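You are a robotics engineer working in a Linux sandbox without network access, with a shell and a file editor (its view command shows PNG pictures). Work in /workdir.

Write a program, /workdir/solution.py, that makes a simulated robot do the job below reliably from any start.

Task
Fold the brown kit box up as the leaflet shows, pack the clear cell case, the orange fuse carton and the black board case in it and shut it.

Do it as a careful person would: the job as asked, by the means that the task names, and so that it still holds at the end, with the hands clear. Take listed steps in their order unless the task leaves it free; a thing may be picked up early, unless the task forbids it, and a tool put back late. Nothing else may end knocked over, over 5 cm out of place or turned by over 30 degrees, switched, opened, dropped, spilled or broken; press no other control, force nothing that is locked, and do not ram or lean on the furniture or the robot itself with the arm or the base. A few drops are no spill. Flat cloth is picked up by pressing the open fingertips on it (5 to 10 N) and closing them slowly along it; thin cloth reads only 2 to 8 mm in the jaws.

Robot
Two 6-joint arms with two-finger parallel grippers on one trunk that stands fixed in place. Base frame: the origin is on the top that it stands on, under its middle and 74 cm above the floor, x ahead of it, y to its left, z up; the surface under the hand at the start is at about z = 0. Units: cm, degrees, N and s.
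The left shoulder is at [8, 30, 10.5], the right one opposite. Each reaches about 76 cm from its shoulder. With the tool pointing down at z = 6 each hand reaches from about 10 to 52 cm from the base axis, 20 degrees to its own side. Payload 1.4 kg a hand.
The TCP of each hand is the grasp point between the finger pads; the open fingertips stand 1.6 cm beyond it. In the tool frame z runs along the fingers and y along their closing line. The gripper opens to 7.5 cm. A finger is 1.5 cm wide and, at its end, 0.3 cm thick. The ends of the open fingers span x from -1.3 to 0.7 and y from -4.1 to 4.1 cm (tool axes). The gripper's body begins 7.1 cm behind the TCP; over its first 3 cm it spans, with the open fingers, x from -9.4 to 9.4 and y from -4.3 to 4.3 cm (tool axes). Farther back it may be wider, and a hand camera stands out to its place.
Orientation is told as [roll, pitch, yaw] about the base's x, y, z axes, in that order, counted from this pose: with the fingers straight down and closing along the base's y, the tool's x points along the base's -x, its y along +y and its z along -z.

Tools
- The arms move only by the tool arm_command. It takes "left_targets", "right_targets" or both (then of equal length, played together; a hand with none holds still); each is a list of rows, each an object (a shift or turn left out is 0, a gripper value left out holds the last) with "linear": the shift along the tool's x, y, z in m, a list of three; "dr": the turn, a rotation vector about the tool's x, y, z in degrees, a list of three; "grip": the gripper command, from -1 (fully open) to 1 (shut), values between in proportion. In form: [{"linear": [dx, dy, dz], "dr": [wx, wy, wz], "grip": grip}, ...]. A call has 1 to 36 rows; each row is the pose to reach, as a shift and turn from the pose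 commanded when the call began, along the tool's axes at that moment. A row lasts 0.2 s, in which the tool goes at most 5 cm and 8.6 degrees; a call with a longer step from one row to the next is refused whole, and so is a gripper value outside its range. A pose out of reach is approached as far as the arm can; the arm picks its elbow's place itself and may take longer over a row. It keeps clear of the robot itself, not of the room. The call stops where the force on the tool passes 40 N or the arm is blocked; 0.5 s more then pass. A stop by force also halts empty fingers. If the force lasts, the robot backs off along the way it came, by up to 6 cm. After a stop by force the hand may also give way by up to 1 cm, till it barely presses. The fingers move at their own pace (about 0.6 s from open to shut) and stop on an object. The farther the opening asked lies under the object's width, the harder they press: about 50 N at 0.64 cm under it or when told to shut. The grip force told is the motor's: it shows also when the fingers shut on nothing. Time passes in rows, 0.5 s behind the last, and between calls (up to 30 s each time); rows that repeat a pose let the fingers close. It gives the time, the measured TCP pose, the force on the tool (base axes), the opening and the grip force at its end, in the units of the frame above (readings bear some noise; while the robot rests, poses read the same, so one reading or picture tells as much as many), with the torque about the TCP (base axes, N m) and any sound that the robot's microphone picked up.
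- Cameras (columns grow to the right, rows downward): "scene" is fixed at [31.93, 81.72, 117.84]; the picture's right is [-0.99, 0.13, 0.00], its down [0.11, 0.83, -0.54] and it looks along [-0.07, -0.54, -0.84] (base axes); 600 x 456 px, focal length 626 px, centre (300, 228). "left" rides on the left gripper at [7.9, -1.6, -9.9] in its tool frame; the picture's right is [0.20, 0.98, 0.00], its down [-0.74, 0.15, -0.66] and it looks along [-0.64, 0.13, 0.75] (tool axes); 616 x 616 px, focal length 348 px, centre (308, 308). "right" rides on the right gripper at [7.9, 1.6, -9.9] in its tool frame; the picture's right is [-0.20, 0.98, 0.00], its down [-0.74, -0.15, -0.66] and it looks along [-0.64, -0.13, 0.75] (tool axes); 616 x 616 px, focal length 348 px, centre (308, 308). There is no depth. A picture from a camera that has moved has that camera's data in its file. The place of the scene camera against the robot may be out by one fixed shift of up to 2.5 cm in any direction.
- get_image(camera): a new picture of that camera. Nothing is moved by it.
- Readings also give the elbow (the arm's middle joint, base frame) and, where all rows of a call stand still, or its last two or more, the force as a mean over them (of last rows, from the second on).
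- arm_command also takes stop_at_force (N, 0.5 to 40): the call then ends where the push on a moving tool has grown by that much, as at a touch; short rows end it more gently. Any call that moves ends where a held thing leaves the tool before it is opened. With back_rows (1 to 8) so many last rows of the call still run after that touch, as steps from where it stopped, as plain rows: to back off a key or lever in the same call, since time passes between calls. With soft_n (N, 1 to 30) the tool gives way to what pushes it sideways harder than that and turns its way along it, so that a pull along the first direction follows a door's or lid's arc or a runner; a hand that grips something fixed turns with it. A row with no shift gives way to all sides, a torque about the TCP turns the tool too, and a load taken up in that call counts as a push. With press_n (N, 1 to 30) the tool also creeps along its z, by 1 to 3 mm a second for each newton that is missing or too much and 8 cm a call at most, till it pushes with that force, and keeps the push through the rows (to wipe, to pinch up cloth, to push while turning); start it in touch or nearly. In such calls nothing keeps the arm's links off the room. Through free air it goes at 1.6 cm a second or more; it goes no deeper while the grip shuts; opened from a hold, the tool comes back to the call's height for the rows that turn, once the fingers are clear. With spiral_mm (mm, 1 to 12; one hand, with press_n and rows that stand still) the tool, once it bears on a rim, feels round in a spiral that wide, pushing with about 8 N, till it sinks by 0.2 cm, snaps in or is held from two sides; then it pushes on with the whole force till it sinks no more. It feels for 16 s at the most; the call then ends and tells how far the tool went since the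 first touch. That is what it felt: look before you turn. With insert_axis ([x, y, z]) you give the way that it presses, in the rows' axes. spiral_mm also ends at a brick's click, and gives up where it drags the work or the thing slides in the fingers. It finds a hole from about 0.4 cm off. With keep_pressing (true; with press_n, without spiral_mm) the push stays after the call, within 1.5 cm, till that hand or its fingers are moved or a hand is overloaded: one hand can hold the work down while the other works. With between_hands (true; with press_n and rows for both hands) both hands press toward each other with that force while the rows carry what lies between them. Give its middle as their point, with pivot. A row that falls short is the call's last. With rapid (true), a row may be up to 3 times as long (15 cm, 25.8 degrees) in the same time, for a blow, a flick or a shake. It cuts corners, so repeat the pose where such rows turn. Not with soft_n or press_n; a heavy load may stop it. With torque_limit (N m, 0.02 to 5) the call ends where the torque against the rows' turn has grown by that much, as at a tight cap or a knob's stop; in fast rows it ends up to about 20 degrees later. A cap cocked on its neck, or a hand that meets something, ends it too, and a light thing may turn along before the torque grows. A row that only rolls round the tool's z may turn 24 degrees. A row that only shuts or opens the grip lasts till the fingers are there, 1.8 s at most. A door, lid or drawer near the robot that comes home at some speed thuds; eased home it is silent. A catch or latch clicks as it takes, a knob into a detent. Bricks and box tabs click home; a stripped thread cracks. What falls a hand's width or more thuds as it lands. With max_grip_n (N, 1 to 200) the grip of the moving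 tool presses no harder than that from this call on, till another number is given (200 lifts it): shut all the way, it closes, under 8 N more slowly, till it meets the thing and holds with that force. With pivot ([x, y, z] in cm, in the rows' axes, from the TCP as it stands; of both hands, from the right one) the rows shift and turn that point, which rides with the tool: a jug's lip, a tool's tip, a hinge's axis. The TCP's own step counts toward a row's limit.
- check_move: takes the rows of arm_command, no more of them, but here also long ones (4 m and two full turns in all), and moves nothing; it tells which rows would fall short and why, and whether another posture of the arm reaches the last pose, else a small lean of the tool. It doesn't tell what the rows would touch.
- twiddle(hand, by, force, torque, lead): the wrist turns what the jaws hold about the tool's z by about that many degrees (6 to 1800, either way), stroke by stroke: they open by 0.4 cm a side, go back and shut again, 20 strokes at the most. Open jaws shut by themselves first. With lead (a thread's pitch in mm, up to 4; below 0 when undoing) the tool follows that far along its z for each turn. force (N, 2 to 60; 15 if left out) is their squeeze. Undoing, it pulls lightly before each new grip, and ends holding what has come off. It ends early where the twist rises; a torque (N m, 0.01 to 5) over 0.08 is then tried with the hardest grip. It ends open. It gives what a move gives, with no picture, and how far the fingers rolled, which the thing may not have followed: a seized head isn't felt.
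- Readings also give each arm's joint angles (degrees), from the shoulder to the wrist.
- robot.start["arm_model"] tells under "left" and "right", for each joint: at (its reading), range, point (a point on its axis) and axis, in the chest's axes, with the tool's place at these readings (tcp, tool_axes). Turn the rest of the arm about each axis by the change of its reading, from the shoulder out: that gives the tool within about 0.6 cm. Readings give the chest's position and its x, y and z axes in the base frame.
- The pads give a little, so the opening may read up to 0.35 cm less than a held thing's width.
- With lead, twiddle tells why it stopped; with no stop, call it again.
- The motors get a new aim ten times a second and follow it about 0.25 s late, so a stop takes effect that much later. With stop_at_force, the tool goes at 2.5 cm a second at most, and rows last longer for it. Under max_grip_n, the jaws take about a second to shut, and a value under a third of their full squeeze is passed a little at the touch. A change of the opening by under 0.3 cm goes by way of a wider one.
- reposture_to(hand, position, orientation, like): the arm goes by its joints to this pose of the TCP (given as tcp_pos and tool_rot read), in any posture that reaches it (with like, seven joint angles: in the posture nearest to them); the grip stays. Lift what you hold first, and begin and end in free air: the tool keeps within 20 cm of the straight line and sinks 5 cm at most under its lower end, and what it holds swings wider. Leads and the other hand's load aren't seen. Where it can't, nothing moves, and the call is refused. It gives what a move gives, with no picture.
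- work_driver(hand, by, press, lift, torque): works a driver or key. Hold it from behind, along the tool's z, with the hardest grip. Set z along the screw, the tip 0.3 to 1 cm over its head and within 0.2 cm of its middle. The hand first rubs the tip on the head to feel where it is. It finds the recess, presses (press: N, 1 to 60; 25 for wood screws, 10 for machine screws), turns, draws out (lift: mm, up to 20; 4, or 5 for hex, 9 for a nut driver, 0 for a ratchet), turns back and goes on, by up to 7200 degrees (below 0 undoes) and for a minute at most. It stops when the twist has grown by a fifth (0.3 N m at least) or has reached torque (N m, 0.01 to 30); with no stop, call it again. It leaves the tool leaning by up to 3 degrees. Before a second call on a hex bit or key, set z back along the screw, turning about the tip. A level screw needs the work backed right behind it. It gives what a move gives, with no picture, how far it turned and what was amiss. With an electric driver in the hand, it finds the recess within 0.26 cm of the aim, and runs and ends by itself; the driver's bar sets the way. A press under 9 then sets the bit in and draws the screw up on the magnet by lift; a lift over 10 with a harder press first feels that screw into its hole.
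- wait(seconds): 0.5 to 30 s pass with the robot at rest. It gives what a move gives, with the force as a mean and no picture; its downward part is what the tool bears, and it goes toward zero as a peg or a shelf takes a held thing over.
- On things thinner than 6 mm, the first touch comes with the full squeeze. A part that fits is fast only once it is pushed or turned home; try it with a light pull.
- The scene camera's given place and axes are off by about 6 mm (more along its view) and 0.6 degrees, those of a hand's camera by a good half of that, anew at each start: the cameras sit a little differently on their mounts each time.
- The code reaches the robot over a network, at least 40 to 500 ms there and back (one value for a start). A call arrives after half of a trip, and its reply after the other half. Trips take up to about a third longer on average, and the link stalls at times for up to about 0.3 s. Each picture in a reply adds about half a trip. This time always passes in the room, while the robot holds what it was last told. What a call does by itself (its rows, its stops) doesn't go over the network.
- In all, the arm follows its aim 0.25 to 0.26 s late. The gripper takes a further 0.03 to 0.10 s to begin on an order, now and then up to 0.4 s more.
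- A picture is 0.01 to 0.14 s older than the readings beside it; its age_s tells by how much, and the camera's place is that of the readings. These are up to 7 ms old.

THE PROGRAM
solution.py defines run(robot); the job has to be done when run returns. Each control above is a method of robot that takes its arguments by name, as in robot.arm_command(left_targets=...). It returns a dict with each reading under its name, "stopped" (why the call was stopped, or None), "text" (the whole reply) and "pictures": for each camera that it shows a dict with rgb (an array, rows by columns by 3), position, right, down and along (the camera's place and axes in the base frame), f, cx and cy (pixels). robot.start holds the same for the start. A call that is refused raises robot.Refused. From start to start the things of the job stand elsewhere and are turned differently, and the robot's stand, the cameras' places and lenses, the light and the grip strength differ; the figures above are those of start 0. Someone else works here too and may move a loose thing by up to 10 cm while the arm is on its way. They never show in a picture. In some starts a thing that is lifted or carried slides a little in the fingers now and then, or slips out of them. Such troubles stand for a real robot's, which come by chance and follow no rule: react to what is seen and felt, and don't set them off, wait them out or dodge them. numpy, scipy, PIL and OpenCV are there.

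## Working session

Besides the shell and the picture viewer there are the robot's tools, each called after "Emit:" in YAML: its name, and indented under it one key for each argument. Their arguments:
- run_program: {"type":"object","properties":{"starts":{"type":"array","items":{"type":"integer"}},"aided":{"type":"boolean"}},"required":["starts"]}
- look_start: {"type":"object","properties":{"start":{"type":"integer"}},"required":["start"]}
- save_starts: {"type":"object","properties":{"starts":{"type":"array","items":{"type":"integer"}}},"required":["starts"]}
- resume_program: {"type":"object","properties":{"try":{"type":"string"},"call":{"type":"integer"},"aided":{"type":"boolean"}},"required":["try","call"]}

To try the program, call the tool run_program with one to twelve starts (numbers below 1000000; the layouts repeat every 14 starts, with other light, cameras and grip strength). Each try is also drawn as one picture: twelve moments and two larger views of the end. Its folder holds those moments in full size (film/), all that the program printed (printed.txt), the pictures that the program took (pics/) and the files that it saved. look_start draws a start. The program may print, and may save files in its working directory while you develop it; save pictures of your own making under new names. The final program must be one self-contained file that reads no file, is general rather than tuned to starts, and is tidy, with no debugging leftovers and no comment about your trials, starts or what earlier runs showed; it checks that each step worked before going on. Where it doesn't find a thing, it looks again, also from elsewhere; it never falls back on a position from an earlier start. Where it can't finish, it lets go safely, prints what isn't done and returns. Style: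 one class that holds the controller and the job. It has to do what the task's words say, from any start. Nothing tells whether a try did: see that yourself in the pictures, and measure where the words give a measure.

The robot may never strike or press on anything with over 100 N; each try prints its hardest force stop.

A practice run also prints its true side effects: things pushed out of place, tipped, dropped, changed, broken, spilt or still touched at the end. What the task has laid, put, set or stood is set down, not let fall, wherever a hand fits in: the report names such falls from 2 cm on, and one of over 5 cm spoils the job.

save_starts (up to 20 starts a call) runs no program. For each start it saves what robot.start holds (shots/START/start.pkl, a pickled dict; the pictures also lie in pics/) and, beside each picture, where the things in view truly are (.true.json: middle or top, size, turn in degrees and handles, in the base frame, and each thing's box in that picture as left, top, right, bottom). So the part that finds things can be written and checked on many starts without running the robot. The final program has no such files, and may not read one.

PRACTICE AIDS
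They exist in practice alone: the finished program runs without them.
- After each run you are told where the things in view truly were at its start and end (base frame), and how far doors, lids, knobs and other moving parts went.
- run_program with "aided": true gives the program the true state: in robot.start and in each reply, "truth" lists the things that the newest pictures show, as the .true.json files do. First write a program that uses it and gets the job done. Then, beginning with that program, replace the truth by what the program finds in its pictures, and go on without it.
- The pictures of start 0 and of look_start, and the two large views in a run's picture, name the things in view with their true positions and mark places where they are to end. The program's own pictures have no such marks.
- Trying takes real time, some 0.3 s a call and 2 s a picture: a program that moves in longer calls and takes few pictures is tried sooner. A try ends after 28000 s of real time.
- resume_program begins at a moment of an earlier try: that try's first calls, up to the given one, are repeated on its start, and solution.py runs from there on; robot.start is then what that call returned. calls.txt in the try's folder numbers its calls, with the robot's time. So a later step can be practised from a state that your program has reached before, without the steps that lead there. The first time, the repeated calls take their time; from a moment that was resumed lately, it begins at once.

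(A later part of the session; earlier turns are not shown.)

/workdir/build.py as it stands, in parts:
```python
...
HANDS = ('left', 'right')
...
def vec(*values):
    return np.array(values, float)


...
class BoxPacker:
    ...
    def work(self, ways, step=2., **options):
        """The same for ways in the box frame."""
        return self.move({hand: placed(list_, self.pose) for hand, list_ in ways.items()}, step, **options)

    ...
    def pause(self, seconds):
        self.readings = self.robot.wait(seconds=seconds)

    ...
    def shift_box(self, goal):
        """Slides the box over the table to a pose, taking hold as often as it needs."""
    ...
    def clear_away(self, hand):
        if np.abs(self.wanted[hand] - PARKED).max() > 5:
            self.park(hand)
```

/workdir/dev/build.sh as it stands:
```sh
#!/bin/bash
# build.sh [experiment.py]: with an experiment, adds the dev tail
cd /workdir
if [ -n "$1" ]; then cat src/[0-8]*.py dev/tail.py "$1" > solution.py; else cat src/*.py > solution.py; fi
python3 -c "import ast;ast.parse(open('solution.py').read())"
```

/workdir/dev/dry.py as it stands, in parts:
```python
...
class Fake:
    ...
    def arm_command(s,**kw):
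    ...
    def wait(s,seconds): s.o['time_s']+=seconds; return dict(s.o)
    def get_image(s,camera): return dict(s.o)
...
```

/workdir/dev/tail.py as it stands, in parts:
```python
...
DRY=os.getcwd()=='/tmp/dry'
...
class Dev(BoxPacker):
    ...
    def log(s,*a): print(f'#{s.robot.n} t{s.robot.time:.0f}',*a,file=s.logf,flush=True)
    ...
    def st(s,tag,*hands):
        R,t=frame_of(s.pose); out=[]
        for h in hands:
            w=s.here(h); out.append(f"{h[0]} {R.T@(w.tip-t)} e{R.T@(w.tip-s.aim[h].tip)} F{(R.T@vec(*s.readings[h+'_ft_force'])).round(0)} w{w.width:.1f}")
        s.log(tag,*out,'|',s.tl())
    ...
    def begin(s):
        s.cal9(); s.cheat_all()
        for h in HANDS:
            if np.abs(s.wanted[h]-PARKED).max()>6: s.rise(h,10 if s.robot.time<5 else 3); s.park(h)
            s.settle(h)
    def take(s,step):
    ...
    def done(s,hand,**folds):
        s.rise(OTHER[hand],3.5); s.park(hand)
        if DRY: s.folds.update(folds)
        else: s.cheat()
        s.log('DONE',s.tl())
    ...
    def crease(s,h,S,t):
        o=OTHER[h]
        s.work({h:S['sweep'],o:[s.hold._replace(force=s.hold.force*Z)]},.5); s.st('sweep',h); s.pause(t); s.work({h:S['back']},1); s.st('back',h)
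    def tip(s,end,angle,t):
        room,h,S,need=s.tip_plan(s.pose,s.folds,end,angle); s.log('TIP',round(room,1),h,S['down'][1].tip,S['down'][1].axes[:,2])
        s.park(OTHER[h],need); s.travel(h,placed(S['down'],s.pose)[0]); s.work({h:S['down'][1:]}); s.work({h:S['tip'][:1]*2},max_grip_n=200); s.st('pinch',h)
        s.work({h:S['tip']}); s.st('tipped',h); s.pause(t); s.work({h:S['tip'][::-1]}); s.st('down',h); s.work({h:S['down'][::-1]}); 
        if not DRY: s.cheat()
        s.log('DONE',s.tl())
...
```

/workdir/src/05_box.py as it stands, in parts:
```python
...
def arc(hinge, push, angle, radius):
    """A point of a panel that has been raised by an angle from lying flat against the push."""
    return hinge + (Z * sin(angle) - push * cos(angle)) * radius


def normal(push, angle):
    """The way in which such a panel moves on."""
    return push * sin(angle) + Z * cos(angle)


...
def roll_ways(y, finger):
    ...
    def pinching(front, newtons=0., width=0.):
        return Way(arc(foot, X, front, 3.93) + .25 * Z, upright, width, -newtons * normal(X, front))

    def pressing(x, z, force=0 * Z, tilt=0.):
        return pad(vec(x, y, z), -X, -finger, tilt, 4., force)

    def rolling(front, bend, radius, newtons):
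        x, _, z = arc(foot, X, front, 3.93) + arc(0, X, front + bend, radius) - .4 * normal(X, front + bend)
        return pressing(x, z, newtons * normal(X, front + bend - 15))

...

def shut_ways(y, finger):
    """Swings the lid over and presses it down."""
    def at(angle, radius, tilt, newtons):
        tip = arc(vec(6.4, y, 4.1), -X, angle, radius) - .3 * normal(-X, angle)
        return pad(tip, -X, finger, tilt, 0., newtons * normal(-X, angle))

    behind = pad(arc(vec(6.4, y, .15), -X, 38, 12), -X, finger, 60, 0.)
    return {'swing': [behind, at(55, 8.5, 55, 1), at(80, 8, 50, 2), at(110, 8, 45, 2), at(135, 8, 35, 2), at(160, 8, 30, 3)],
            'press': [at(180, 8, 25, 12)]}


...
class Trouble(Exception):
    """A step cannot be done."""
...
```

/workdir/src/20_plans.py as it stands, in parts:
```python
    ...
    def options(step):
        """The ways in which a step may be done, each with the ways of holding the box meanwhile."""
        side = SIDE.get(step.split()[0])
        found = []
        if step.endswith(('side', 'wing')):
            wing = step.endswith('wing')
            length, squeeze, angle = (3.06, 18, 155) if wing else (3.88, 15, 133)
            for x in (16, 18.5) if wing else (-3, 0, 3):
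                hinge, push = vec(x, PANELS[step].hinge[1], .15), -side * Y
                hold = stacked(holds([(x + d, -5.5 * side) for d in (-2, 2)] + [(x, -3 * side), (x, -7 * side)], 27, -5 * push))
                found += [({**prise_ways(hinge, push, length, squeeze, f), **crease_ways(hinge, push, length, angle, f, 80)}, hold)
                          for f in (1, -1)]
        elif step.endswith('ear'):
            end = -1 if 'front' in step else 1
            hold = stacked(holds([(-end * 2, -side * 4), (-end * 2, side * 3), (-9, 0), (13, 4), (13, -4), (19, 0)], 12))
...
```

```bash
cd /workdir; cat > exp/e8.py <<'E'
@guarded
def run(robot):
    g=Dev(robot); g.begin()
    if DRY: g.pose=vec(21.4,15.2,90); g.folds={'left side':82,'right side':80,'front':23,**{f'{a} {b} ear':90 for a in HANDS for b in ('front','back')}}; g.items={}
    g.shift_box(vec(21,4,90))
    for h in HANDS: g.clear_away(h)
    g.log('SHIFTED')
    h,o,S=g.take('front'); g.strict=False
    g.work({h:S['under']+S['raise']},1.)
    g.work({h:S['pinch']},max_grip_n=30)
    g.work({h:S['bend']},.7); g.st('bend',h); g.pause(2)
    g.work({h:S['behind']}); g.st('behind',h)
    for w in S['roll']: g.work({h:[w]},.7); g.st('roll',h)
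    for w in S['tuck']: g.work({h:[w]},.3); g.st('tuck',h)
    for w in S['home']: g.work({h:[w,w]},.3); g.st('home',h)
    g.pause(2); g.st('home',h)
    g.work({h:S['off'][:1]*2}); g.st('open',h); g.pause(2); g.st('open',h)
E
dev/build.sh exp/e8.py; export OMP_NUM_THREADS=1; python3 dev/dry.py 9; grep -E 'PLAN|slide|SHIFT|TROUB' /tmp/dry/log.txt
```

```text
#7 t8 slide left [ 0.  -9.3  1.7] [ 0.  0. -1.] 9
#13 t23 SHIFTED
#13 t23 PLAN front 1.2 right x [0. 1. 0.] -1 hold [3.5 0.  0.3] [-0.6  0.  -0.8]
```

Emit:
resume_program:
  try: "035_start9"
  call: 178
  aided: true

```text
start 9: the program ran to its end; ended at 612 s after 33 calls; force stops 0; side effects: kit box is still touched; kit box inner is still touched; picture: runs/046_start9/film.png
truly, at the start (base frame, cm): brown kit box middle [20.9, -14.1, 0.2], turned 139.0 degrees; clear cell case middle [0.9, -11.5, 1.2], turned 148.0 degrees; brown kit box inside top [20.8, -14.3, 0.3], turned 139.0 degrees; orange fuse carton middle [20.2, 21.5, 1.4], turned -114.0 degrees; black board case middle [10.8, -47.2, 1.1], turned 38.0 degrees; parts bin middle [53.5, 35.0, 6.3], turned -90.0 degrees; brown kit box left side middle [29.2, -21.5, 0.2], turned to 0.0 degrees (shut 90.0, open 0.0); brown kit box left front ear middle [34.8, -15.1, 0.2], turned to 0.0 degrees (shut 90.0, open 0.0); brown kit box left back ear middle [23.7, -27.7, 0.2], turned to 0.0 degrees (shut 90.0, open 0.0); leaflet middle [54.7, -15.6, 13.3], turned -85.0 degrees; brown kit box left lid wing middle [17.6, -33.2, 0.2], turned to 0.0 degrees (shut 90.0, open 0.0); brown kit box front wall middle [26.4, -7.8, 0.2], turned to -0.0 degrees (shut 90.0, open 0.0); brown kit box back wall middle [15.3, -20.4,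 0.2], turned to -0.0 degrees (shut 90.0, open 0.0); brown kit box wall top middle [27.9, -6.1, 0.2], turned to -0.0 degrees (shut 90.0, open 0.0); brown kit box inner wall middle [29.4, -4.4, 0.2], turned to 0.0 degrees (shut 90.0, open 0.0); brown kit box lid middle [10.2, -26.3, 0.2], turned to -0.0 degrees (shut 90.0, open 0.0)
truly, at the end (base frame, cm): brown kit box middle [21.2, 4.1, 0.1], turned 0.0 degrees; clear cell case middle [21.6, -48.1, 1.2], turned 30.0 degrees; brown kit box inside top [21.2, 4.2, 0.3], turned 0.0 degrees; orange fuse carton middle [31.6, -42.1, 1.4], turned -180.0 degrees; black board case middle [10.8, -47.2, 1.1], turned 38.0 degrees; brown kit box wall top middle [21.2, -2.3, 4.2], turned to 65.5 degrees (shut 90.0, open 0.0); brown kit box inner wall middle [21.2, -0.8, 2.9], turned to 78.6 degrees (shut 90.0, open 0.0); brown kit box front wall middle [21.2, -2.5, 2.1], turned to 85.9 degrees (shut 90.0, open 0.0); brown kit box back wall middle [21.3, 12.5, 0.1], turned to 0.1 degrees (shut 90.0, open 0.0); brown kit box right front ear middle [28.0, -2.1, 2.2], turned to 89.1 degrees (shut 90.0, open 0.0); brown kit box left back ear middle [14.2, 10.2, 2.2], turned to 89.3 degrees (shut 90.0, open 0.0); brown kit box right back ear middle [28.3, 10.1, 2.2], turned to 90.1 degrees (shut 90.0, open 0.0); brown kit box left side middle [12.0, 4.1, 2.1], turned to 87.3 degrees (shut 90.0, open 0.0); brown kit box right side middle [30.5, 4.0, 2.1], turned to 87.3 degrees (shut 90.0, open 0.0); brown kit box lid middle [21.3, 20.3, 0.2], turned to 0.4 degrees (shut 90.0, open 0.0); brown kit box left lid wing middle [11.2, 20.6, 0.2], turned to 0.1 degrees (shut 90.0, open 0.0)
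truly, parts that move: brown kit box left side turns from 90 (shut) to 0 (open) degrees: 0 at the start, 0 to 87.6 on the way, 87.3 at the end; brown kit box left front ear turns from 90 (shut) to 0 (open) degrees: 0 at the start, 0 to 103.4 on the way, 89.1 at the end; brown kit box left back ear turns from 90 (shut) to 0 (open) degrees: 0 at the start, 0 to 89.4 on the way, 89.3 at the end; brown kit box left lid wing turns from 90 (shut) to 0 (open) degrees: 0 at the start, 0 to 0.1 on the way, 0.1 at the end; brown kit box front wall turns from 90 (shut) to 0 (open) degrees: -0 at the start, -0 to 92.3 on the way, 85.9 at the end; brown kit box back wall turns from 90 (shut) to 0 (open) degrees: -0 at the start, -11.7 to 0.1 on the way, 0.1 at the end; brown kit box wall top turns from 90 (shut) to 0 (open) degrees: -0 at the start, -0 to 75.8 on the way, 65.5 at the end; brown kit box inner wall turns from 90 (shut) to 0 (open) degrees: 0 at the start, 0 to 93.2 on the way, 78.6 at the end
```

```bash
cd /workdir; d=$(ls -d runs/* | tail -1); cut -c1-170 $d/log.txt
```

```text
#5 t542 slide left [ 0.  -9.3  1.7] [ 0.  0. -1.] 9
#8 t553 found left wanted [21.1  8.2 90. ] is [21.2  8.3 89. ]
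#9 t555 found left wanted [21.  4. 90.] is [21.2  4.2 90. ]
#10 t558 found left wanted [21.2  4.2 90. ] is [21.2  4.2 90. ]
#11 t562 SHIFTED
#11 t562 PLAN front 1.2 right x [0. 1. 0.] -1 hold [3.5 0.  0.3] [-0.4 -0.2 -0.9]
#13 t568 hold l [ 4.1  0.5 -0.5] e[ 0.6  0.5 -0.8] F[-3. -2. 19.] w0.0 | RS=80 RFE=88 RBE=90 front=23 LFE=91 LBE=89 LS=81 box[21.2  4.1 90. ]
#17 t582 bend r [-10.4  -0.7   1.3] e[-0.1 -0.1  0. ] F[1. 2. 7.] w0.2 | front=14 rim=68 inner=8 box[21.2  4.1 90. ]
#19 t589 behind r [-14.   -0.6   4.6] e[ 0.2  0.  -0. ] F[-0. -1.  3.] w4.0 | front=40 rim=37 inner=1 box[21.2  4.1 90. ]
#20 t590 roll r [-10.6  -0.5   5.5] e[ 0.4  0.1 -0.1] F[-6.  4. -2.] w3.9 | front=56 rim=40 box[21.2  4.1 90. ]
#21 t592 roll r [-8.2 -0.6  6.1] e[ 0.5  0.  -0.2] F[-1. -1.  0.] w3.9 | front=78 box[21.2  4.1 90. ]
#22 t593 roll r [-6.2 -0.6  5.9] e[ 0.3  0.  -0.3] F[-8.  3. -0.] w3.9 | RFE=99 front=92 rim=48 inner=3 LFE=98 box[21.2  4.1 90. ]
#23 t594 roll r [-5.7 -0.6  5.2] e[ 0.   0.  -0.2] F[-7.  2.  3.] w3.9 | RFE=103 rim=59 inner=8 LFE=103 box[21.2  4.1 90. ]
#24 t596 tuck r [-5.7 -0.7  4.6] e[-0.1 -0.1  0.6] F[ 3. -4. 14.] w4.0 | rim=57 inner=24 box[21.2  4.1 90. ]
#25 t598 tuck r [-5.7 -0.7  4.3] e[-0.  -0.1  1. ] F[-4.  1. 13.] w4.0 | RFE=102 inner=36 LFE=102 box[21.2  4.1 90. ]
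#26 t599 tuck r [-5.9 -0.7  4.2] e[ 0.  -0.1  1.5] F[-2.  1. 14.] w4.0 | RS=82 inner=40 LS=82 box[21.2  4.1 90. ]
#27 t600 home r [-6.  -0.8  4.1] e[ 0.3 -0.2  1.8] F[ 3. -1. 13.] w4.0 | inner=46 box[21.2  4.1 90. ]
#28 t602 home r [-7.4 -0.9  2.6] e[-0.5 -0.3  0.7] F[ 8. -1.  6.] w4.0 | RS=87 RFE=89 front=88 rim=75 inner=86 LFE=89 LS=87 box[21.2  4.1 90. ]
#29 t604 home r [-7.7 -0.9  2.4] e[-0.2 -0.3  0.9] F[12. -2.  8.] w4.0 | inner=93 box[21.2  4.1 90. ]
#30 t605 home r [-8.  -1.   2.3] e[-0.5 -0.4  0.8] F[15. -0. 10.] w4.1 |  box[21.2  4.1 90. ]
#31 t608 home r [-8.  -1.   2.3] e[-0.5 -0.4  0.8] F[14.  0. 10.] w4.0 |  box[21.2  4.1 90. ]
#32 t609 open r [-6.  -0.6  2.1] e[0.6 0.  0.5] F[-4.  3.  1.] w4.0 | front=86 rim=66 inner=79 box[21.2  4.1 90. ]
#33 t612 open r [-6.  -0.6  2.1] e[0.6 0.  0.5] F[-5.  2.  0.] w4.0 |  box[21.2  4.1 90. ]
```

```bash
cd /workdir
cat > solution.py <<'E'
import time
def run(robot):
    t=time.time()
    for k in range(4):
        robot.arm_command(left_targets=[{'linear':[0,0,-0.0002*i*(-1)**k]} for i in range(1,37)])
    print('moves',t,time.time()-t); t=time.time()
    robot.wait(seconds=20)
    print('wait',time.time()-t); t=time.time()
    for c in ('scene','left','right'): robot.get_image(camera=c)
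    print('pics',time.time()-t)
E
```

```text
(no output)
```

Emit:
run_program:
  starts: [0,1,2,3]
  aided: true

```text
start 0: the program ran to its end; ended at 52 s after 8 calls; force stops 0; side effects: none; picture: runs/047_start0/film.png
truly, at the start (base frame, cm): brown kit box middle [15.8, 15.2, 0.2], turned -101.0 degrees; clear cell case middle [25.3, 37.8, 1.2], turned -162.0 degrees; orange fuse carton middle [34.7, 31.0, 1.4], turned -146.0 degrees; black board case middle [9.0, -10.8, 1.1], turned -166.0 degrees; brown kit box left lid wing middle [34.0, 22.0, 0.2], turned to 0.0 degrees (shut 90.0, open 0.0); brown kit box left back ear middle [26.1, 24.5, 0.2], turned to 0.0 degrees (shut 90.0, open 0.0); brown kit box lid flap middle [39.1, 10.7, 0.2], turned to 0.0 degrees (shut 90.0, open 0.0); brown kit box lid middle [31.8, 12.1, 0.2], turned to -0.0 degrees (shut 90.0, open 0.0); brown kit box left side middle [18.0, 26.1, 0.2], turned to 0.0 degrees (shut 90.0, open 0.0); brown kit box back wall middle [24.1, 13.6, 0.2], turned to -0.0 degrees (shut 90.0, open 0.0); leaflet middle [49.3, -5.3, 13.3], turned -136.0 degrees; brown kit box left front ear middle [9.6, 27.7, 0.2], turned to 0.0 degrees (shut 90.0, open 0.0); brown kit box front wall middle [7.6, 16.8, 0.2], turned to -0.0 degrees (shut 90.0, open 0.0); brown kit box right side middle [13.7, 4.3, 0.2], turned to 0.0 degrees (shut 90.0, open 0.0); brown kit box wall top middle [5.4, 17.2, 0.2], turned to -0.0 degrees (shut 90.0, open 0.0); parts bin middle [76.7, 22.3, 6.3], turned -135.0 degrees
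truly, at the end (base frame, cm): brown kit box middle [15.8, 15.2, 0.2], turned -101.0 degrees; clear cell case middle [25.3, 37.8, 1.2], turned -162.0 degrees; orange fuse carton middle [34.7, 31.0, 1.4], turned -146.0 degrees; black board case middle [9.0, -10.8, 1.1], turned -166.0 degrees; brown kit box left lid wing middle [34.0, 22.0, 0.2], turned to 0.0 degrees (shut 90.0, open 0.0); brown kit box left back ear middle [26.1, 24.5, 0.2], turned to 0.0 degrees (shut 90.0, open 0.0); brown kit box lid flap middle [39.1, 10.7, 0.2], turned to 0.0 degrees (shut 90.0, open 0.0); brown kit box lid middle [31.8, 12.1, 0.2], turned to -0.0 degrees (shut 90.0, open 0.0); brown kit box left side middle [18.0, 26.1, 0.2], turned to 0.0 degrees (shut 90.0, open 0.0); brown kit box back wall middle [24.1, 13.6, 0.2], turned to -0.0 degrees (shut 90.0, open 0.0); leaflet middle [49.3, -5.3, 13.3], turned -136.0 degrees; brown kit box left front ear middle [9.6, 27.7, 0.2], turned to 0.0 degrees (shut 90.0, open 0.0); brown kit box front wall middle [7.6, 16.8, 0.2], turned to -0.0 degrees (shut 90.0, open 0.0); brown kit box right side middle [13.7, 4.3, 0.2], turned to 0.0 degrees (shut 90.0, open 0.0); brown kit box wall top middle [5.4, 17.2, 0.2], turned to -0.0 degrees (shut 90.0, open 0.0); parts bin middle [76.7, 22.3, 6.3], turned -135.0 degrees
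truly, parts that move: brown kit box left lid wing turns from 90 (shut) to 0 (open) degrees: 0 at the start, 0 to 0 on the way, 0 at the end; brown kit box left back ear turns from 90 (shut) to 0 (open) degrees: 0 at the start, 0 to 0 on the way, 0 at the end; brown kit box lid flap turns from 90 (shut) to 0 (open) degrees: 0 at the start, 0 to 0 on the way, 0 at the end; brown kit box lid turns from 90 (shut) to 0 (open) degrees: -0 at the start, -0 to -0 on the way, -0 at the end; brown kit box left side turns from 90 (shut) to 0 (open) degrees: 0 at the start, 0 to 0 on the way, 0 at the end; brown kit box back wall turns from 90 (shut) to 0 (open) degrees: -0 at the start, -0 to -0 on the way, -0 at the end; brown kit box left front ear turns from 90 (shut) to 0 (open) degrees: 0 at the start, 0 to 0 on the way, 0 at the end; brown kit box front wall turns from 90 (shut) to 0 (open) degrees: -0 at the start, -0 to -0 on the way, -0 at the end
moves 1797968559.3092577 26.215816736221313
wait 16.518975019454956
pics 5.677974224090576

start 1: the program ran to its end; ended at 55 s after 8 calls; force stops 0; side effects: none; picture: runs/047_start1/film.png
truly, at the start (base frame, cm): brown kit box middle [31.5, 37.5, 0.2], turned -26.0 degrees; clear cell case middle [52.5, 60.2, 1.2], turned -26.0 degrees; brown kit box inside top [31.5, 37.7, 0.3], turned -26.0 degrees; orange fuse carton middle [53.7, 50.4, 1.4], turned -25.0 degrees; black board case middle [17.9, 1.7, 1.1], turned 77.0 degrees; brown kit box left lid wing middle [29.5, 56.8, 0.2], turned to 0.0 degrees (shut 90.0, open 0.0); brown kit box left back ear middle [25.1, 49.8, 0.2], turned to 0.0 degrees (shut 90.0, open 0.0); brown kit box left side middle [21.5, 42.3, 0.2], turned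 to 0.0 degrees (shut 90.0, open 0.0); brown kit box lid middle [38.5, 52.1, 0.2], turned to -0.0 degrees (shut 90.0, open 0.0); brown kit box lid flap middle [41.7, 58.8, 0.2], turned to 0.0 degrees (shut 90.0, open 0.0); brown kit box back wall middle [35.1, 45.0, 0.2], turned to -0.0 degrees (shut 90.0, open 0.0); brown kit box left front ear middle [17.8, 34.7, 0.2], turned to 0.0 degrees (shut 90.0, open 0.0); brown kit box right lid wing middle [47.8, 47.9, 0.2], turned to 0.0 degrees (shut 90.0, open 0.0); brown kit box front wall middle [27.8, 30.0, 0.2], turned to -0.0 degrees (shut 90.0, open 0.0); brown kit box right back ear middle [45.1, 40.2, 0.2], turned to 0.0 degrees (shut 90.0, open 0.0); brown kit box wall top middle [26.8, 27.9, 0.2], turned to -0.0 degrees (shut 90.0, open 0.0)
truly, at the end (base frame, cm): brown kit box middle [31.5, 37.5, 0.2], turned -26.0 degrees; clear cell case middle [52.5, 60.2, 1.2], turned -26.0 degrees; brown kit box inside top [31.5, 37.7, 0.3], turned -26.0 degrees; orange fuse carton middle [53.7, 50.4, 1.4], turned -25.0 degrees; black board case middle [17.9, 1.7, 1.1], turned 77.0 degrees; brown kit box left lid wing middle [29.5, 56.8, 0.2], turned to 0.0 degrees (shut 90.0, open 0.0); brown kit box left back ear middle [25.1, 49.8, 0.2], turned to 0.0 degrees (shut 90.0, open 0.0); brown kit box left side middle [21.5, 42.3, 0.2], turned to 0.0 degrees (shut 90.0, open 0.0); brown kit box lid middle [38.5, 52.1, 0.2], turned to -0.0 degrees (shut 90.0, open 0.0); brown kit box lid flap middle [41.7, 58.8, 0.2], turned to 0.0 degrees (shut 90.0, open 0.0); brown kit box back wall middle [35.1, 45.0, 0.2], turned to -0.0 degrees (shut 90.0, open 0.0); brown kit box left front ear middle [17.8, 34.7, 0.2], turned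 to 0.0 degrees (shut 90.0, open 0.0); brown kit box right lid wing middle [47.8, 47.9, 0.2], turned to 0.0 degrees (shut 90.0, open 0.0); brown kit box front wall middle [27.8, 30.0, 0.2], turned to -0.0 degrees (shut 90.0, open 0.0); brown kit box right back ear middle [45.1, 40.2, 0.2], turned to 0.0 degrees (shut 90.0, open 0.0); brown kit box wall top middle [26.8, 27.9, 0.2], turned to -0.0 degrees (shut 90.0, open 0.0)
truly, parts that move: brown kit box left lid wing turns from 90 (shut) to 0 (open) degrees: 0 at the start, 0 to 0 on the way, 0 at the end; brown kit box left back ear turns from 90 (shut) to 0 (open) degrees: 0 at the start, 0 to 0 on the way, 0 at the end; brown kit box left side turns from 90 (shut) to 0 (open) degrees: 0 at the start, 0 to 0 on the way, 0 at the end; brown kit box lid turns from 90 (shut) to 0 (open) degrees: -0 at the start, -0 to -0 on the way, -0 at the end; brown kit box lid flap turns from 90 (shut) to 0 (open) degrees: 0 at the start, 0 to 0 on the way, 0 at the end; brown kit box back wall turns from 90 (shut) to 0 (open) degrees: -0 at the start, -0 to -0 on the way, -0 at the end; brown kit box left front ear turns from 90 (shut) to 0 (open) degrees: 0 at the start, 0 to 0 on the way, 0 at the end; brown kit box right lid wing turns from 90 (shut) to 0 (open) degrees: 0 at the start, 0 to 0 on the way, 0 at the end
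moves 1797968559.302992 26.529152631759644
wait 16.718108892440796
pics 5.769935369491577

start 2: the program ran to its end; ended at 53 s after 8 calls; force stops 0; side effects: none; picture: runs/047_start2/film.png
truly, at the start (base frame, cm): brown kit box middle [24.5, 33.3, 0.2], turned 157.0 degrees; clear cell case middle [32.3, 50.7, 1.2], turned -12.0 degrees; brown kit box inside top [24.4, 33.1, 0.3], turned 157.0 degrees; orange fuse carton middle [47.8, 35.0, 1.4], turned 147.0 degrees; black board case middle [0.5, 17.8, 1.1], turned -95.0 degrees; brown kit box left side middle [34.7, 28.9, 0.2], turned to 0.0 degrees (shut 90.0, open 0.0); brown kit box left front ear middle [38.1, 36.7, 0.2], turned to 0.0 degrees (shut 90.0, open 0.0); brown kit box left back ear middle [31.4, 21.3, 0.2], turned to 0.0 degrees (shut 90.0, open 0.0); brown kit box front wall middle [27.8, 41.0, 0.2], turned to -0.0 degrees (shut 90.0, open 0.0); brown kit box wall top middle [28.7, 43.1, 0.2], turned to -0.0 degrees (shut 90.0, open 0.0); brown kit box inner wall middle [29.6, 45.1, 0.2], turned to 0.0 degrees (shut 90.0, open 0.0); brown kit box back wall middle [21.2, 25.6, 0.2], turned to -0.0 degrees (shut 90.0, open 0.0); brown kit box left lid wing middle [27.3, 14.1, 0.2], turned to 0.0 degrees (shut 90.0, open 0.0); brown kit box lid middle [18.1, 18.4, 0.2], turned to -0.0 degrees (shut 90.0, open 0.0); leaflet middle [55.9, 4.2, 13.3], turned -139.0 degrees; brown kit box right side middle [14.3, 37.6, 0.2], turned to 0.0 degrees (shut 90.0, open 0.0)
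truly, at the end (base frame, cm): brown kit box middle [24.5, 33.3, 0.2], turned 157.0 degrees; clear cell case middle [32.3, 50.7, 1.2], turned -12.0 degrees; brown kit box inside top [24.4, 33.1, 0.3], turned 157.0 degrees; orange fuse carton middle [47.8, 35.0, 1.4], turned 147.0 degrees; black board case middle [0.5, 17.8, 1.1], turned -95.0 degrees; brown kit box left side middle [34.7, 28.9, 0.2], turned to 0.0 degrees (shut 90.0, open 0.0); brown kit box left front ear middle [38.1, 36.7, 0.2], turned to 0.0 degrees (shut 90.0, open 0.0); brown kit box left back ear middle [31.4, 21.3, 0.2], turned to 0.0 degrees (shut 90.0, open 0.0); brown kit box front wall middle [27.8, 41.0, 0.2], turned to -0.0 degrees (shut 90.0, open 0.0); brown kit box wall top middle [28.7, 43.1, 0.2], turned to -0.0 degrees (shut 90.0, open 0.0); brown kit box inner wall middle [29.6, 45.1, 0.2], turned to 0.0 degrees (shut 90.0, open 0.0); brown kit box back wall middle [21.2, 25.6, 0.2], turned to -0.0 degrees (shut 90.0, open 0.0); brown kit box left lid wing middle [27.3, 14.1, 0.2], turned to 0.0 degrees (shut 90.0, open 0.0); brown kit box lid middle [18.1, 18.4, 0.2], turned to -0.0 degrees (shut 90.0, open 0.0); brown kit box right side middle [14.3, 37.6, 0.2], turned to 0.0 degrees (shut 90.0, open 0.0); leaflet middle [55.9, 4.2, 13.3], turned -139.0 degrees
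truly, parts that move: brown kit box left side turns from 90 (shut) to 0 (open) degrees: 0 at the start, 0 to 0 on the way, 0 at the end; brown kit box left front ear turns from 90 (shut) to 0 (open) degrees: 0 at the start, 0 to 0 on the way, 0 at the end; brown kit box left back ear turns from 90 (shut) to 0 (open) degrees: 0 at the start, 0 to 0 on the way, 0 at the end; brown kit box front wall turns from 90 (shut) to 0 (open) degrees: -0 at the start, -0 to -0 on the way, -0 at the end; brown kit box wall top turns from 90 (shut) to 0 (open) degrees: -0 at the start, -0 to -0 on the way, -0 at the end; brown kit box inner wall turns from 90 (shut) to 0 (open) degrees: 0 at the start, 0 to 0 on the way, 0 at the end; brown kit box back wall turns from 90 (shut) to 0 (open) degrees: -0 at the start, -0 to -0 on the way, -0 at the end; brown kit box left lid wing turns from 90 (shut) to 0 (open) degrees: 0 at the start, 0 to 0 on the way, 0 at the end
moves 1797968559.3500147 25.679520845413208
wait 17.133800506591797
pics 5.825770616531372

start 3: the program ran to its end; ended at 53 s after 8 calls; force stops 0; side effects: none; picture: runs/047_start3/film.png
truly, at the start (base frame, cm): brown kit box middle [35.4, 33.8, 0.2], turned 170.0 degrees; clear cell case middle [37.1, 55.7, 1.2], turned 108.0 degrees; brown kit box inside top [35.4, 33.6, 0.3], turned 170.0 degrees; orange fuse carton middle [55.7, 49.0, 1.4], turned 1.0 degrees; black board case middle [11.8, 4.4, 1.1], turned 128.0 degrees; brown kit box right front ear middle [26.0, 44.1, 0.2], turned to 0.0 degrees (shut 90.0, open 0.0); brown kit box inner wall middle [37.7, 46.5, 0.2], turned to 0.0 degrees (shut 90.0, open 0.0); brown kit box wall top middle [37.3, 44.3, 0.2],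 turned to -0.0 degrees (shut 90.0, open 0.0); brown kit box front wall middle [36.9, 42.0, 0.2], turned to -0.0 degrees (shut 90.0, open 0.0); brown kit box right side middle [24.5, 35.7, 0.2], turned to 0.0 degrees (shut 90.0, open 0.0); leaflet middle [49.4, -1.8, 13.3], turned -125.0 degrees; brown kit box right back ear middle [23.0, 27.6, 0.2], turned to 0.0 degrees (shut 90.0, open 0.0); brown kit box left front ear middle [47.8, 40.1, 0.2], turned to 0.0 degrees (shut 90.0, open 0.0); brown kit box back wall middle [33.9, 25.5, 0.2], turned to -0.0 degrees (shut 90.0, open 0.0); brown kit box left side middle [46.3, 31.8, 0.2], turned to 0.0 degrees (shut 90.0, open 0.0); brown kit box right lid wing middle [22.5, 19.4, 0.2], turned to 0.0 degrees (shut 90.0, open 0.0)
truly, at the end (base frame, cm): brown kit box middle [35.4, 33.8, 0.2], turned 170.0 degrees; clear cell case middle [37.1, 55.7, 1.2], turned 108.0 degrees; brown kit box inside top [35.4, 33.6, 0.3], turned 170.0 degrees; orange fuse carton middle [55.7, 49.0, 1.4], turned 1.0 degrees; black board case middle [11.8, 4.4, 1.1], turned 128.0 degrees; brown kit box right front ear middle [26.0, 44.1, 0.2], turned to 0.0 degrees (shut 90.0, open 0.0); brown kit box inner wall middle [37.7, 46.5, 0.2], turned to 0.0 degrees (shut 90.0, open 0.0); brown kit box wall top middle [37.3, 44.3, 0.2], turned to -0.0 degrees (shut 90.0, open 0.0); brown kit box front wall middle [36.9, 42.0, 0.2], turned to -0.0 degrees (shut 90.0, open 0.0); brown kit box right side middle [24.5, 35.7, 0.2], turned to 0.0 degrees (shut 90.0, open 0.0); leaflet middle [49.4, -1.8, 13.3], turned -125.0 degrees; brown kit box right back ear middle [23.0, 27.6, 0.2], turned to 0.0 degrees (shut 90.0, open 0.0); brown kit box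 left front ear middle [47.8, 40.1, 0.2], turned to 0.0 degrees (shut 90.0, open 0.0); brown kit box back wall middle [33.9, 25.5, 0.2], turned to -0.0 degrees (shut 90.0, open 0.0); brown kit box left side middle [46.3, 31.8, 0.2], turned to 0.0 degrees (shut 90.0, open 0.0); brown kit box right lid wing middle [22.5, 19.4, 0.2], turned to 0.0 degrees (shut 90.0, open 0.0)
truly, parts that move: brown kit box right front ear turns from 90 (shut) to 0 (open) degrees: 0 at the start, 0 to 0 on the way, 0 at the end; brown kit box inner wall turns from 90 (shut) to 0 (open) degrees: 0 at the start, 0 to 0 on the way, 0 at the end; brown kit box wall top turns from 90 (shut) to 0 (open) degrees: -0 at the start, -0 to -0 on the way, -0 at the end; brown kit box front wall turns from 90 (shut) to 0 (open) degrees: -0 at the start, -0 to -0 on the way, -0 at the end; brown kit box right side turns from 90 (shut) to 0 (open) degrees: 0 at the start, 0 to 0 on the way, 0 at the end; brown kit box right back ear turns from 90 (shut) to 0 (open) degrees: 0 at the start, 0 to 0 on the way, 0 at the end; brown kit box left front ear turns from 90 (shut) to 0 (open) degrees: 0 at the start, 0 to 0 on the way, 0 at the end; brown kit box back wall turns from 90 (shut) to 0 (open) degrees: -0 at the start, -0 to -0 on the way, -0 at the end
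moves 1797968559.4538338 25.858250379562378
wait 16.19157886505127
pics 5.006314516067505
```

```bash
cd /workdir; for d in $(ls -d runs/* | tail -4); do echo $d; cat $d/printed.txt; done
```

```text
runs/047_start0
moves 1797968559.3092577 26.215816736221313
wait 16.518975019454956
pics 5.677974224090576
runs/047_start1
moves 1797968559.302992 26.529152631759644
wait 16.718108892440796
pics 5.769935369491577
runs/047_start2
moves 1797968559.3500147 25.679520845413208
wait 17.133800506591797
pics 5.825770616531372
runs/047_start3
moves 1797968559.4538338 25.858250379562378
wait 16.19157886505127
pics 5.006314516067505
```

```bash
cd /workdir
python3 - <<'E'
s=open('src/05_box.py').read()
a=s.index('    def rolling('); b=s.index('def shut_ways')
s=s[:a]+'''    def rolling(front, rim, inner, newtons, slant=0., tilt=0.):
        angle = front + rim + inner
        x, _, z = arc(foot, X, front, 3.93) + arc(0, X, front + rim, .69) + arc(0, X, angle, 2.9) - .15 * normal(X, angle)
        return pressing(x - .25 * (angle < 180), z, newtons * normal(X, angle + slant), tilt)

    return {'pinch': [pinching(90, width=2.)] + [pinching(90)] * 2,
            'bend': [pinching(a, n) for a, n in ((70, 0), (50, 3), (28, 6), (8, 6))],
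            'behind': [pinching(45), pinching(45, width=4.)] + [pressing(x, z) for x, z in ((-7, 8.3), (-11.5, 8.3), (-11.3, 5.8))],
            'roll': [rolling(55, 46, 0, 2), rolling(72, 48, 0, 3), rolling(86, 52, 3, 3.5), rolling(90, 64, 8, 5)],
            'tuck': [rolling(90, 74, 16, 7.5, 10), rolling(90, 78, 35, 8.5, 10, 3), rolling(90, 80, 55, 8, 0, 6)],
            'home': [rolling(90, 84, 75, 8, -10, 7), rolling(90, 90, 90, 10, -20, 7), rolling(90, 90, 90, 14, -25, 7)],
            'off': [pressing(-4.6, z, tilt=t) for z, t in ((1.3, 7), (6, 0))]}


'''+s[b:]
open('src/05_box.py','w').write(s)
s=open('src/20_plans.py').read()
s=s.replace("(3.88, 15, 133)","(3.88, 15, 152)")
open('src/20_plans.py','w').write(s)
E
cat > exp/e9.py <<'E'
@guarded
def run(robot):
    g=Dev(robot); g.begin()
    if DRY: g.pose=vec(23.7,12.5,168); g.folds={'left side':82,'right side':80}; g.items={}
    for step in ('left side','right side'):
        O=g.options; g.options=lambda s:[({'on':[st['sweep'][1]._replace(force=0*Z,tip=st['sweep'][1].tip+4*Z),st['sweep'][1]._replace(force=0*Z)],'sweep':st['sweep'][1:],'back':st['back']},hold) for st,hold in O(s)]
        h,o,S=g.take(step); g.options=O; g.work({h:S['on']}); g.crease(h,S,8); g.done(h,**{step:90})
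    def ear(step):
        h,o,S=g.take(step); g.work({h:S['down']}); g.crease(h,S,5); g.done(h,**{step:90})
        if g.folds[step]<70: raise Trouble('ear')
    ear('left back ear'); ear('left front ear')
    g.shift_box(vec(21,15,90))
    ear('right back ear'); ear('right front ear')
    g.shift_box(vec(21,4,90))
    g.tip(-1,28,3)
    for h in HANDS: g.clear_away(h)
    g.log('TIPPED')
    h,o,S=g.take('front'); g.strict=False
    g.work({h:S['under']+S['raise']},1.)
    g.work({h:S['pinch']},max_grip_n=30)
    g.work({h:S['bend']},.7); g.st('bend',h); g.pause(2)
    g.work({h:S['behind']}); g.st('behind',h)
    for w in S['roll']: g.work({h:[w]},.7); g.st('roll',h)
    for w in S['tuck']: g.work({h:[w]},.3); g.st('tuck',h)
    for w in S['home']: g.work({h:[w,w]},.3); g.st('home',h)
    g.pause(2); g.st('home',h)
    g.work({h:S['off'][:1]*2}); g.st('open',h); g.pause(2); g.st('open',h)
E
dev/build.sh exp/e9.py; export OMP_NUM_THREADS=1; python3 dev/dry.py 9; grep -E 'PLAN|slide|TIP|TROUB' /tmp/dry/log.txt
```

```text
#7 t8 PLAN left side 1.9 right x [-1.  0.  0.] 1 hold [ 1.  -5.5  0.3] [ 0.4  0.2 -0.9]
#16 t48 PLAN right side 1.5 left x [1. 0. 0.] 1 hold [-3.   3.   0.3] [-0.2 -0.4 -0.9]
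#26 t85 PLAN left back ear 0.4 left x [ 0.7 -0.7  0.1] 0 hold [-9.   0.   0.3] [-0.1 -0.2 -1. ]
#35 t121 PLAN left front ear 2.0 right x [ 0.9 -0.3  0. ] 0 hold [ 2.  -4.   0.3] [ 0.   0.2 -1. ]
#45 t156 slide left [ 0.  -9.3  1.7] [ 0.  0. -1.] 17
#53 t175 PLAN right back ear 1.5 left x [0.7 0.7 0. ] 0 hold [-9.   0.   0.3] [ 0.2 -0.4 -0.9]
#63 t211 PLAN right front ear 1.6 left x [ 0.9  0.3 -0. ] 0 hold [-9.   0.   0.3] [ 0.5 -0.3 -0.8]
#72 t243 slide left [ 0.  -9.3  1.7] [ 0.  0. -1.] 9
#78 t258 TIP 1.9 right [-4.   9.4  1.3] [ 0.  0. -1.]
#87 t279 TIPPED
#87 t279 PLAN front 1.3 right x [0. 1. 0.] -1 hold [3.5 0.  0.3] [-0.6  0.  -0.8]
```

Emit:
resume_program:
  try: "029_start9"
  call: 110
  aided: true

```text
start 9: the program ran to its end; ended at 398 s after 18 calls; force stops 0; side effects: kit box is still touched; picture: runs/048_start9/film.png
truly, at the start (base frame, cm): brown kit box middle [20.9, -14.1, 0.2], turned 139.0 degrees; clear cell case middle [0.9, -11.5, 1.2], turned 148.0 degrees; brown kit box inside top [20.8, -14.3, 0.3], turned 139.0 degrees; orange fuse carton middle [20.2, 21.5, 1.4], turned -114.0 degrees; black board case middle [10.8, -47.2, 1.1], turned 38.0 degrees; parts bin middle [53.5, 35.0, 6.3], turned -90.0 degrees; brown kit box left side middle [29.2, -21.5, 0.2], turned to 0.0 degrees (shut 90.0, open 0.0); brown kit box left front ear middle [34.8, -15.1, 0.2], turned to 0.0 degrees (shut 90.0, open 0.0); brown kit box left back ear middle [23.7, -27.7, 0.2], turned to 0.0 degrees (shut 90.0, open 0.0); leaflet middle [54.7, -15.6, 13.3], turned -85.0 degrees; brown kit box left lid wing middle [17.6, -33.2, 0.2], turned to 0.0 degrees (shut 90.0, open 0.0); brown kit box front wall middle [26.4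, -7.8, 0.2], turned to -0.0 degrees (shut 90.0, open 0.0); brown kit box back wall middle [15.3, -20.4, 0.2], turned to -0.0 degrees (shut 90.0, open 0.0); brown kit box wall top middle [27.9, -6.1, 0.2], turned to -0.0 degrees (shut 90.0, open 0.0); brown kit box inner wall middle [29.4, -4.4, 0.2], turned to 0.0 degrees (shut 90.0, open 0.0); brown kit box lid middle [10.2, -26.3, 0.2], turned to -0.0 degrees (shut 90.0, open 0.0)
truly, at the end (base frame, cm): brown kit box middle [23.8, 12.5, 0.2], turned 78.0 degrees; clear cell case middle [21.6, -48.1, 1.2], turned 30.0 degrees; brown kit box inside top [23.6, 12.6, 0.3], turned 78.0 degrees; orange fuse carton middle [31.6, -42.1, 1.4], turned -180.0 degrees; black board case middle [10.8, -47.2, 1.1], turned 38.0 degrees; brown kit box left side middle [21.7, 2.8, 1.9], turned to 65.6 degrees (shut 90.0, open 0.0); brown kit box front wall middle [32.0, 10.8, 0.2], turned to 0.1 degrees (shut 90.0, open 0.0); brown kit box back wall middle [15.6, 14.3, 0.2], turned to 0.1 degrees (shut 90.0, open 0.0); brown kit box left front ear middle [30.0, 1.0, 1.9], turned to -0.8 degrees (shut 90.0, open 0.0); brown kit box wall top middle [34.2, 10.3, 0.2], turned to 0.0 degrees (shut 90.0, open 0.0); brown kit box left back ear middle [13.6, 4.5, 1.9], turned to -0.8 degrees (shut 90.0, open 0.0); brown kit box right side middle [25.8, 21.8, 2.1], turned to 79.9 degrees (shut 90.0, open 0.0); brown kit box inner wall middle [36.4, 9.8, 0.2], turned to 0.0 degrees (shut 90.0, open 0.0); brown kit box right front ear middle [34.1, 20.1, 2.1], turned to -1.3 degrees (shut 90.0, open 0.0); brown kit box right back ear middle [17.7, 23.6, 2.0], turned to -1.3 degrees (shut 90.0, open 0.0); brown kit box lid middle [7.9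, 15.9, 0.2], turned to -0.1 degrees (shut 90.0, open 0.0)
truly, parts that move: brown kit box left side turns from 90 (shut) to 0 (open) degrees: 0 at the start, 0 to 81.6 on the way, 65.6 at the end; brown kit box left front ear turns from 90 (shut) to 0 (open) degrees: 0 at the start, -0.9 to 0 on the way, -0.8 at the end; brown kit box left back ear turns from 90 (shut) to 0 (open) degrees: 0 at the start, -0.8 to 0 on the way, -0.8 at the end; brown kit box left lid wing turns from 90 (shut) to 0 (open) degrees: 0 at the start, 0 to 0.6 on the way, 0.6 at the end; brown kit box front wall turns from 90 (shut) to 0 (open) degrees: -0 at the start, -0 to 0.1 on the way, 0.1 at the end; brown kit box back wall turns from 90 (shut) to 0 (open) degrees: -0 at the start, -0 to 0.2 on the way, 0.1 at the end; brown kit box wall top turns from 90 (shut) to 0 (open) degrees: -0 at the start, -0 to -0 on the way, 0 at the end; brown kit box inner wall turns from 90 (shut) to 0 (open) degrees: 0 at the start, 0 to 0 on the way, 0 at the end
TROUBLE move failed
```

```bash
cd /workdir; d=$(ls -d runs/* | tail -1); cut -c1-150 $d/log.txt | grep -v found
```

```text
#5 t338 PLAN left side 1.9 right x [-1.  0.  0.] 1 hold [ 1.  -5.5  0.3] [ 0.4  0.2 -0.9]
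#7 t348 hold l [ 0.5 -5.5 -0.1] e[-0.5 -0.  -0.4] F[-2.  0. 27.] w0.0 | LS=82 RS=80 box[ 23.7  12.5 168. ]
#10 t360 sweep r [3.4 1.8 2.1] e[ 0.4 -2.7  0. ] F[-1. -1.  0.] w4.5 |  box[ 23.7  12.5 168. ]
#12 t372 back r [3.1 9.2 7.7] e[ 0.1  0.1 -0.4] F[-1.  2. -4.] w4.5 | LS=66 box[ 23.7  12.5 168. ]
#15 t381 DONE  box[ 23.7  12.5 168. ]
#15 t381 PLAN right side 1.8 left x [1. 0. 0.] 1 hold [0.  3.  0.3] [-0.  -0.4 -0.9]
#18 t398     ! stopped in row 12 (right hand): the arm was blocked (hand on something outside); the commanded pose is now the measured one ['stops so 
#18 t398 FAILED {'right': (array([ 69.3,  16.4, 111.8,  30.4,  84.7, -95.8]), array([ 69.3,  26.3, 120.6,  41.3,  80.7, -93. ]))}  box[ 23.8  12.5 168
TROUBLE move failed
```

```bash
cd /workdir; d=$(ls -d runs/* | tail -1); tail -3 $d/log.txt; tail -4 $d/calls.txt | cut -c1-600; ls $d/film | head -20
```

```text
#18 t398     ! stopped in row 12 (right hand): the arm was blocked (hand on something outside); the commanded pose is now the measured one ['stops so far: 1', 'stopped in row 12 (right hand): the arm was blocked (hand on something outside); the commanded pose is now the measured one']
#18 t398 FAILED {'right': (array([ 69.3,  16.4, 111.8,  30.4,  84.7, -95.8]), array([ 69.3,  26.3, 120.6,  41.3,  80.7, -93. ]))}  box[ 23.8  12.5 168. ]
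TROUBLE move failed
125 381.4 s get_image
126 387.7 s arm_command
127 394.1 s arm_command
128 397.7 s arm_command
00_328s.png
01_328s.png
02_328s.png
03_328s.png
04_328s.png
05_348s.png
06_348s.png
07_368s.png
08_368s.png
09_381s.png
10_381s.png
11_398s.png
```

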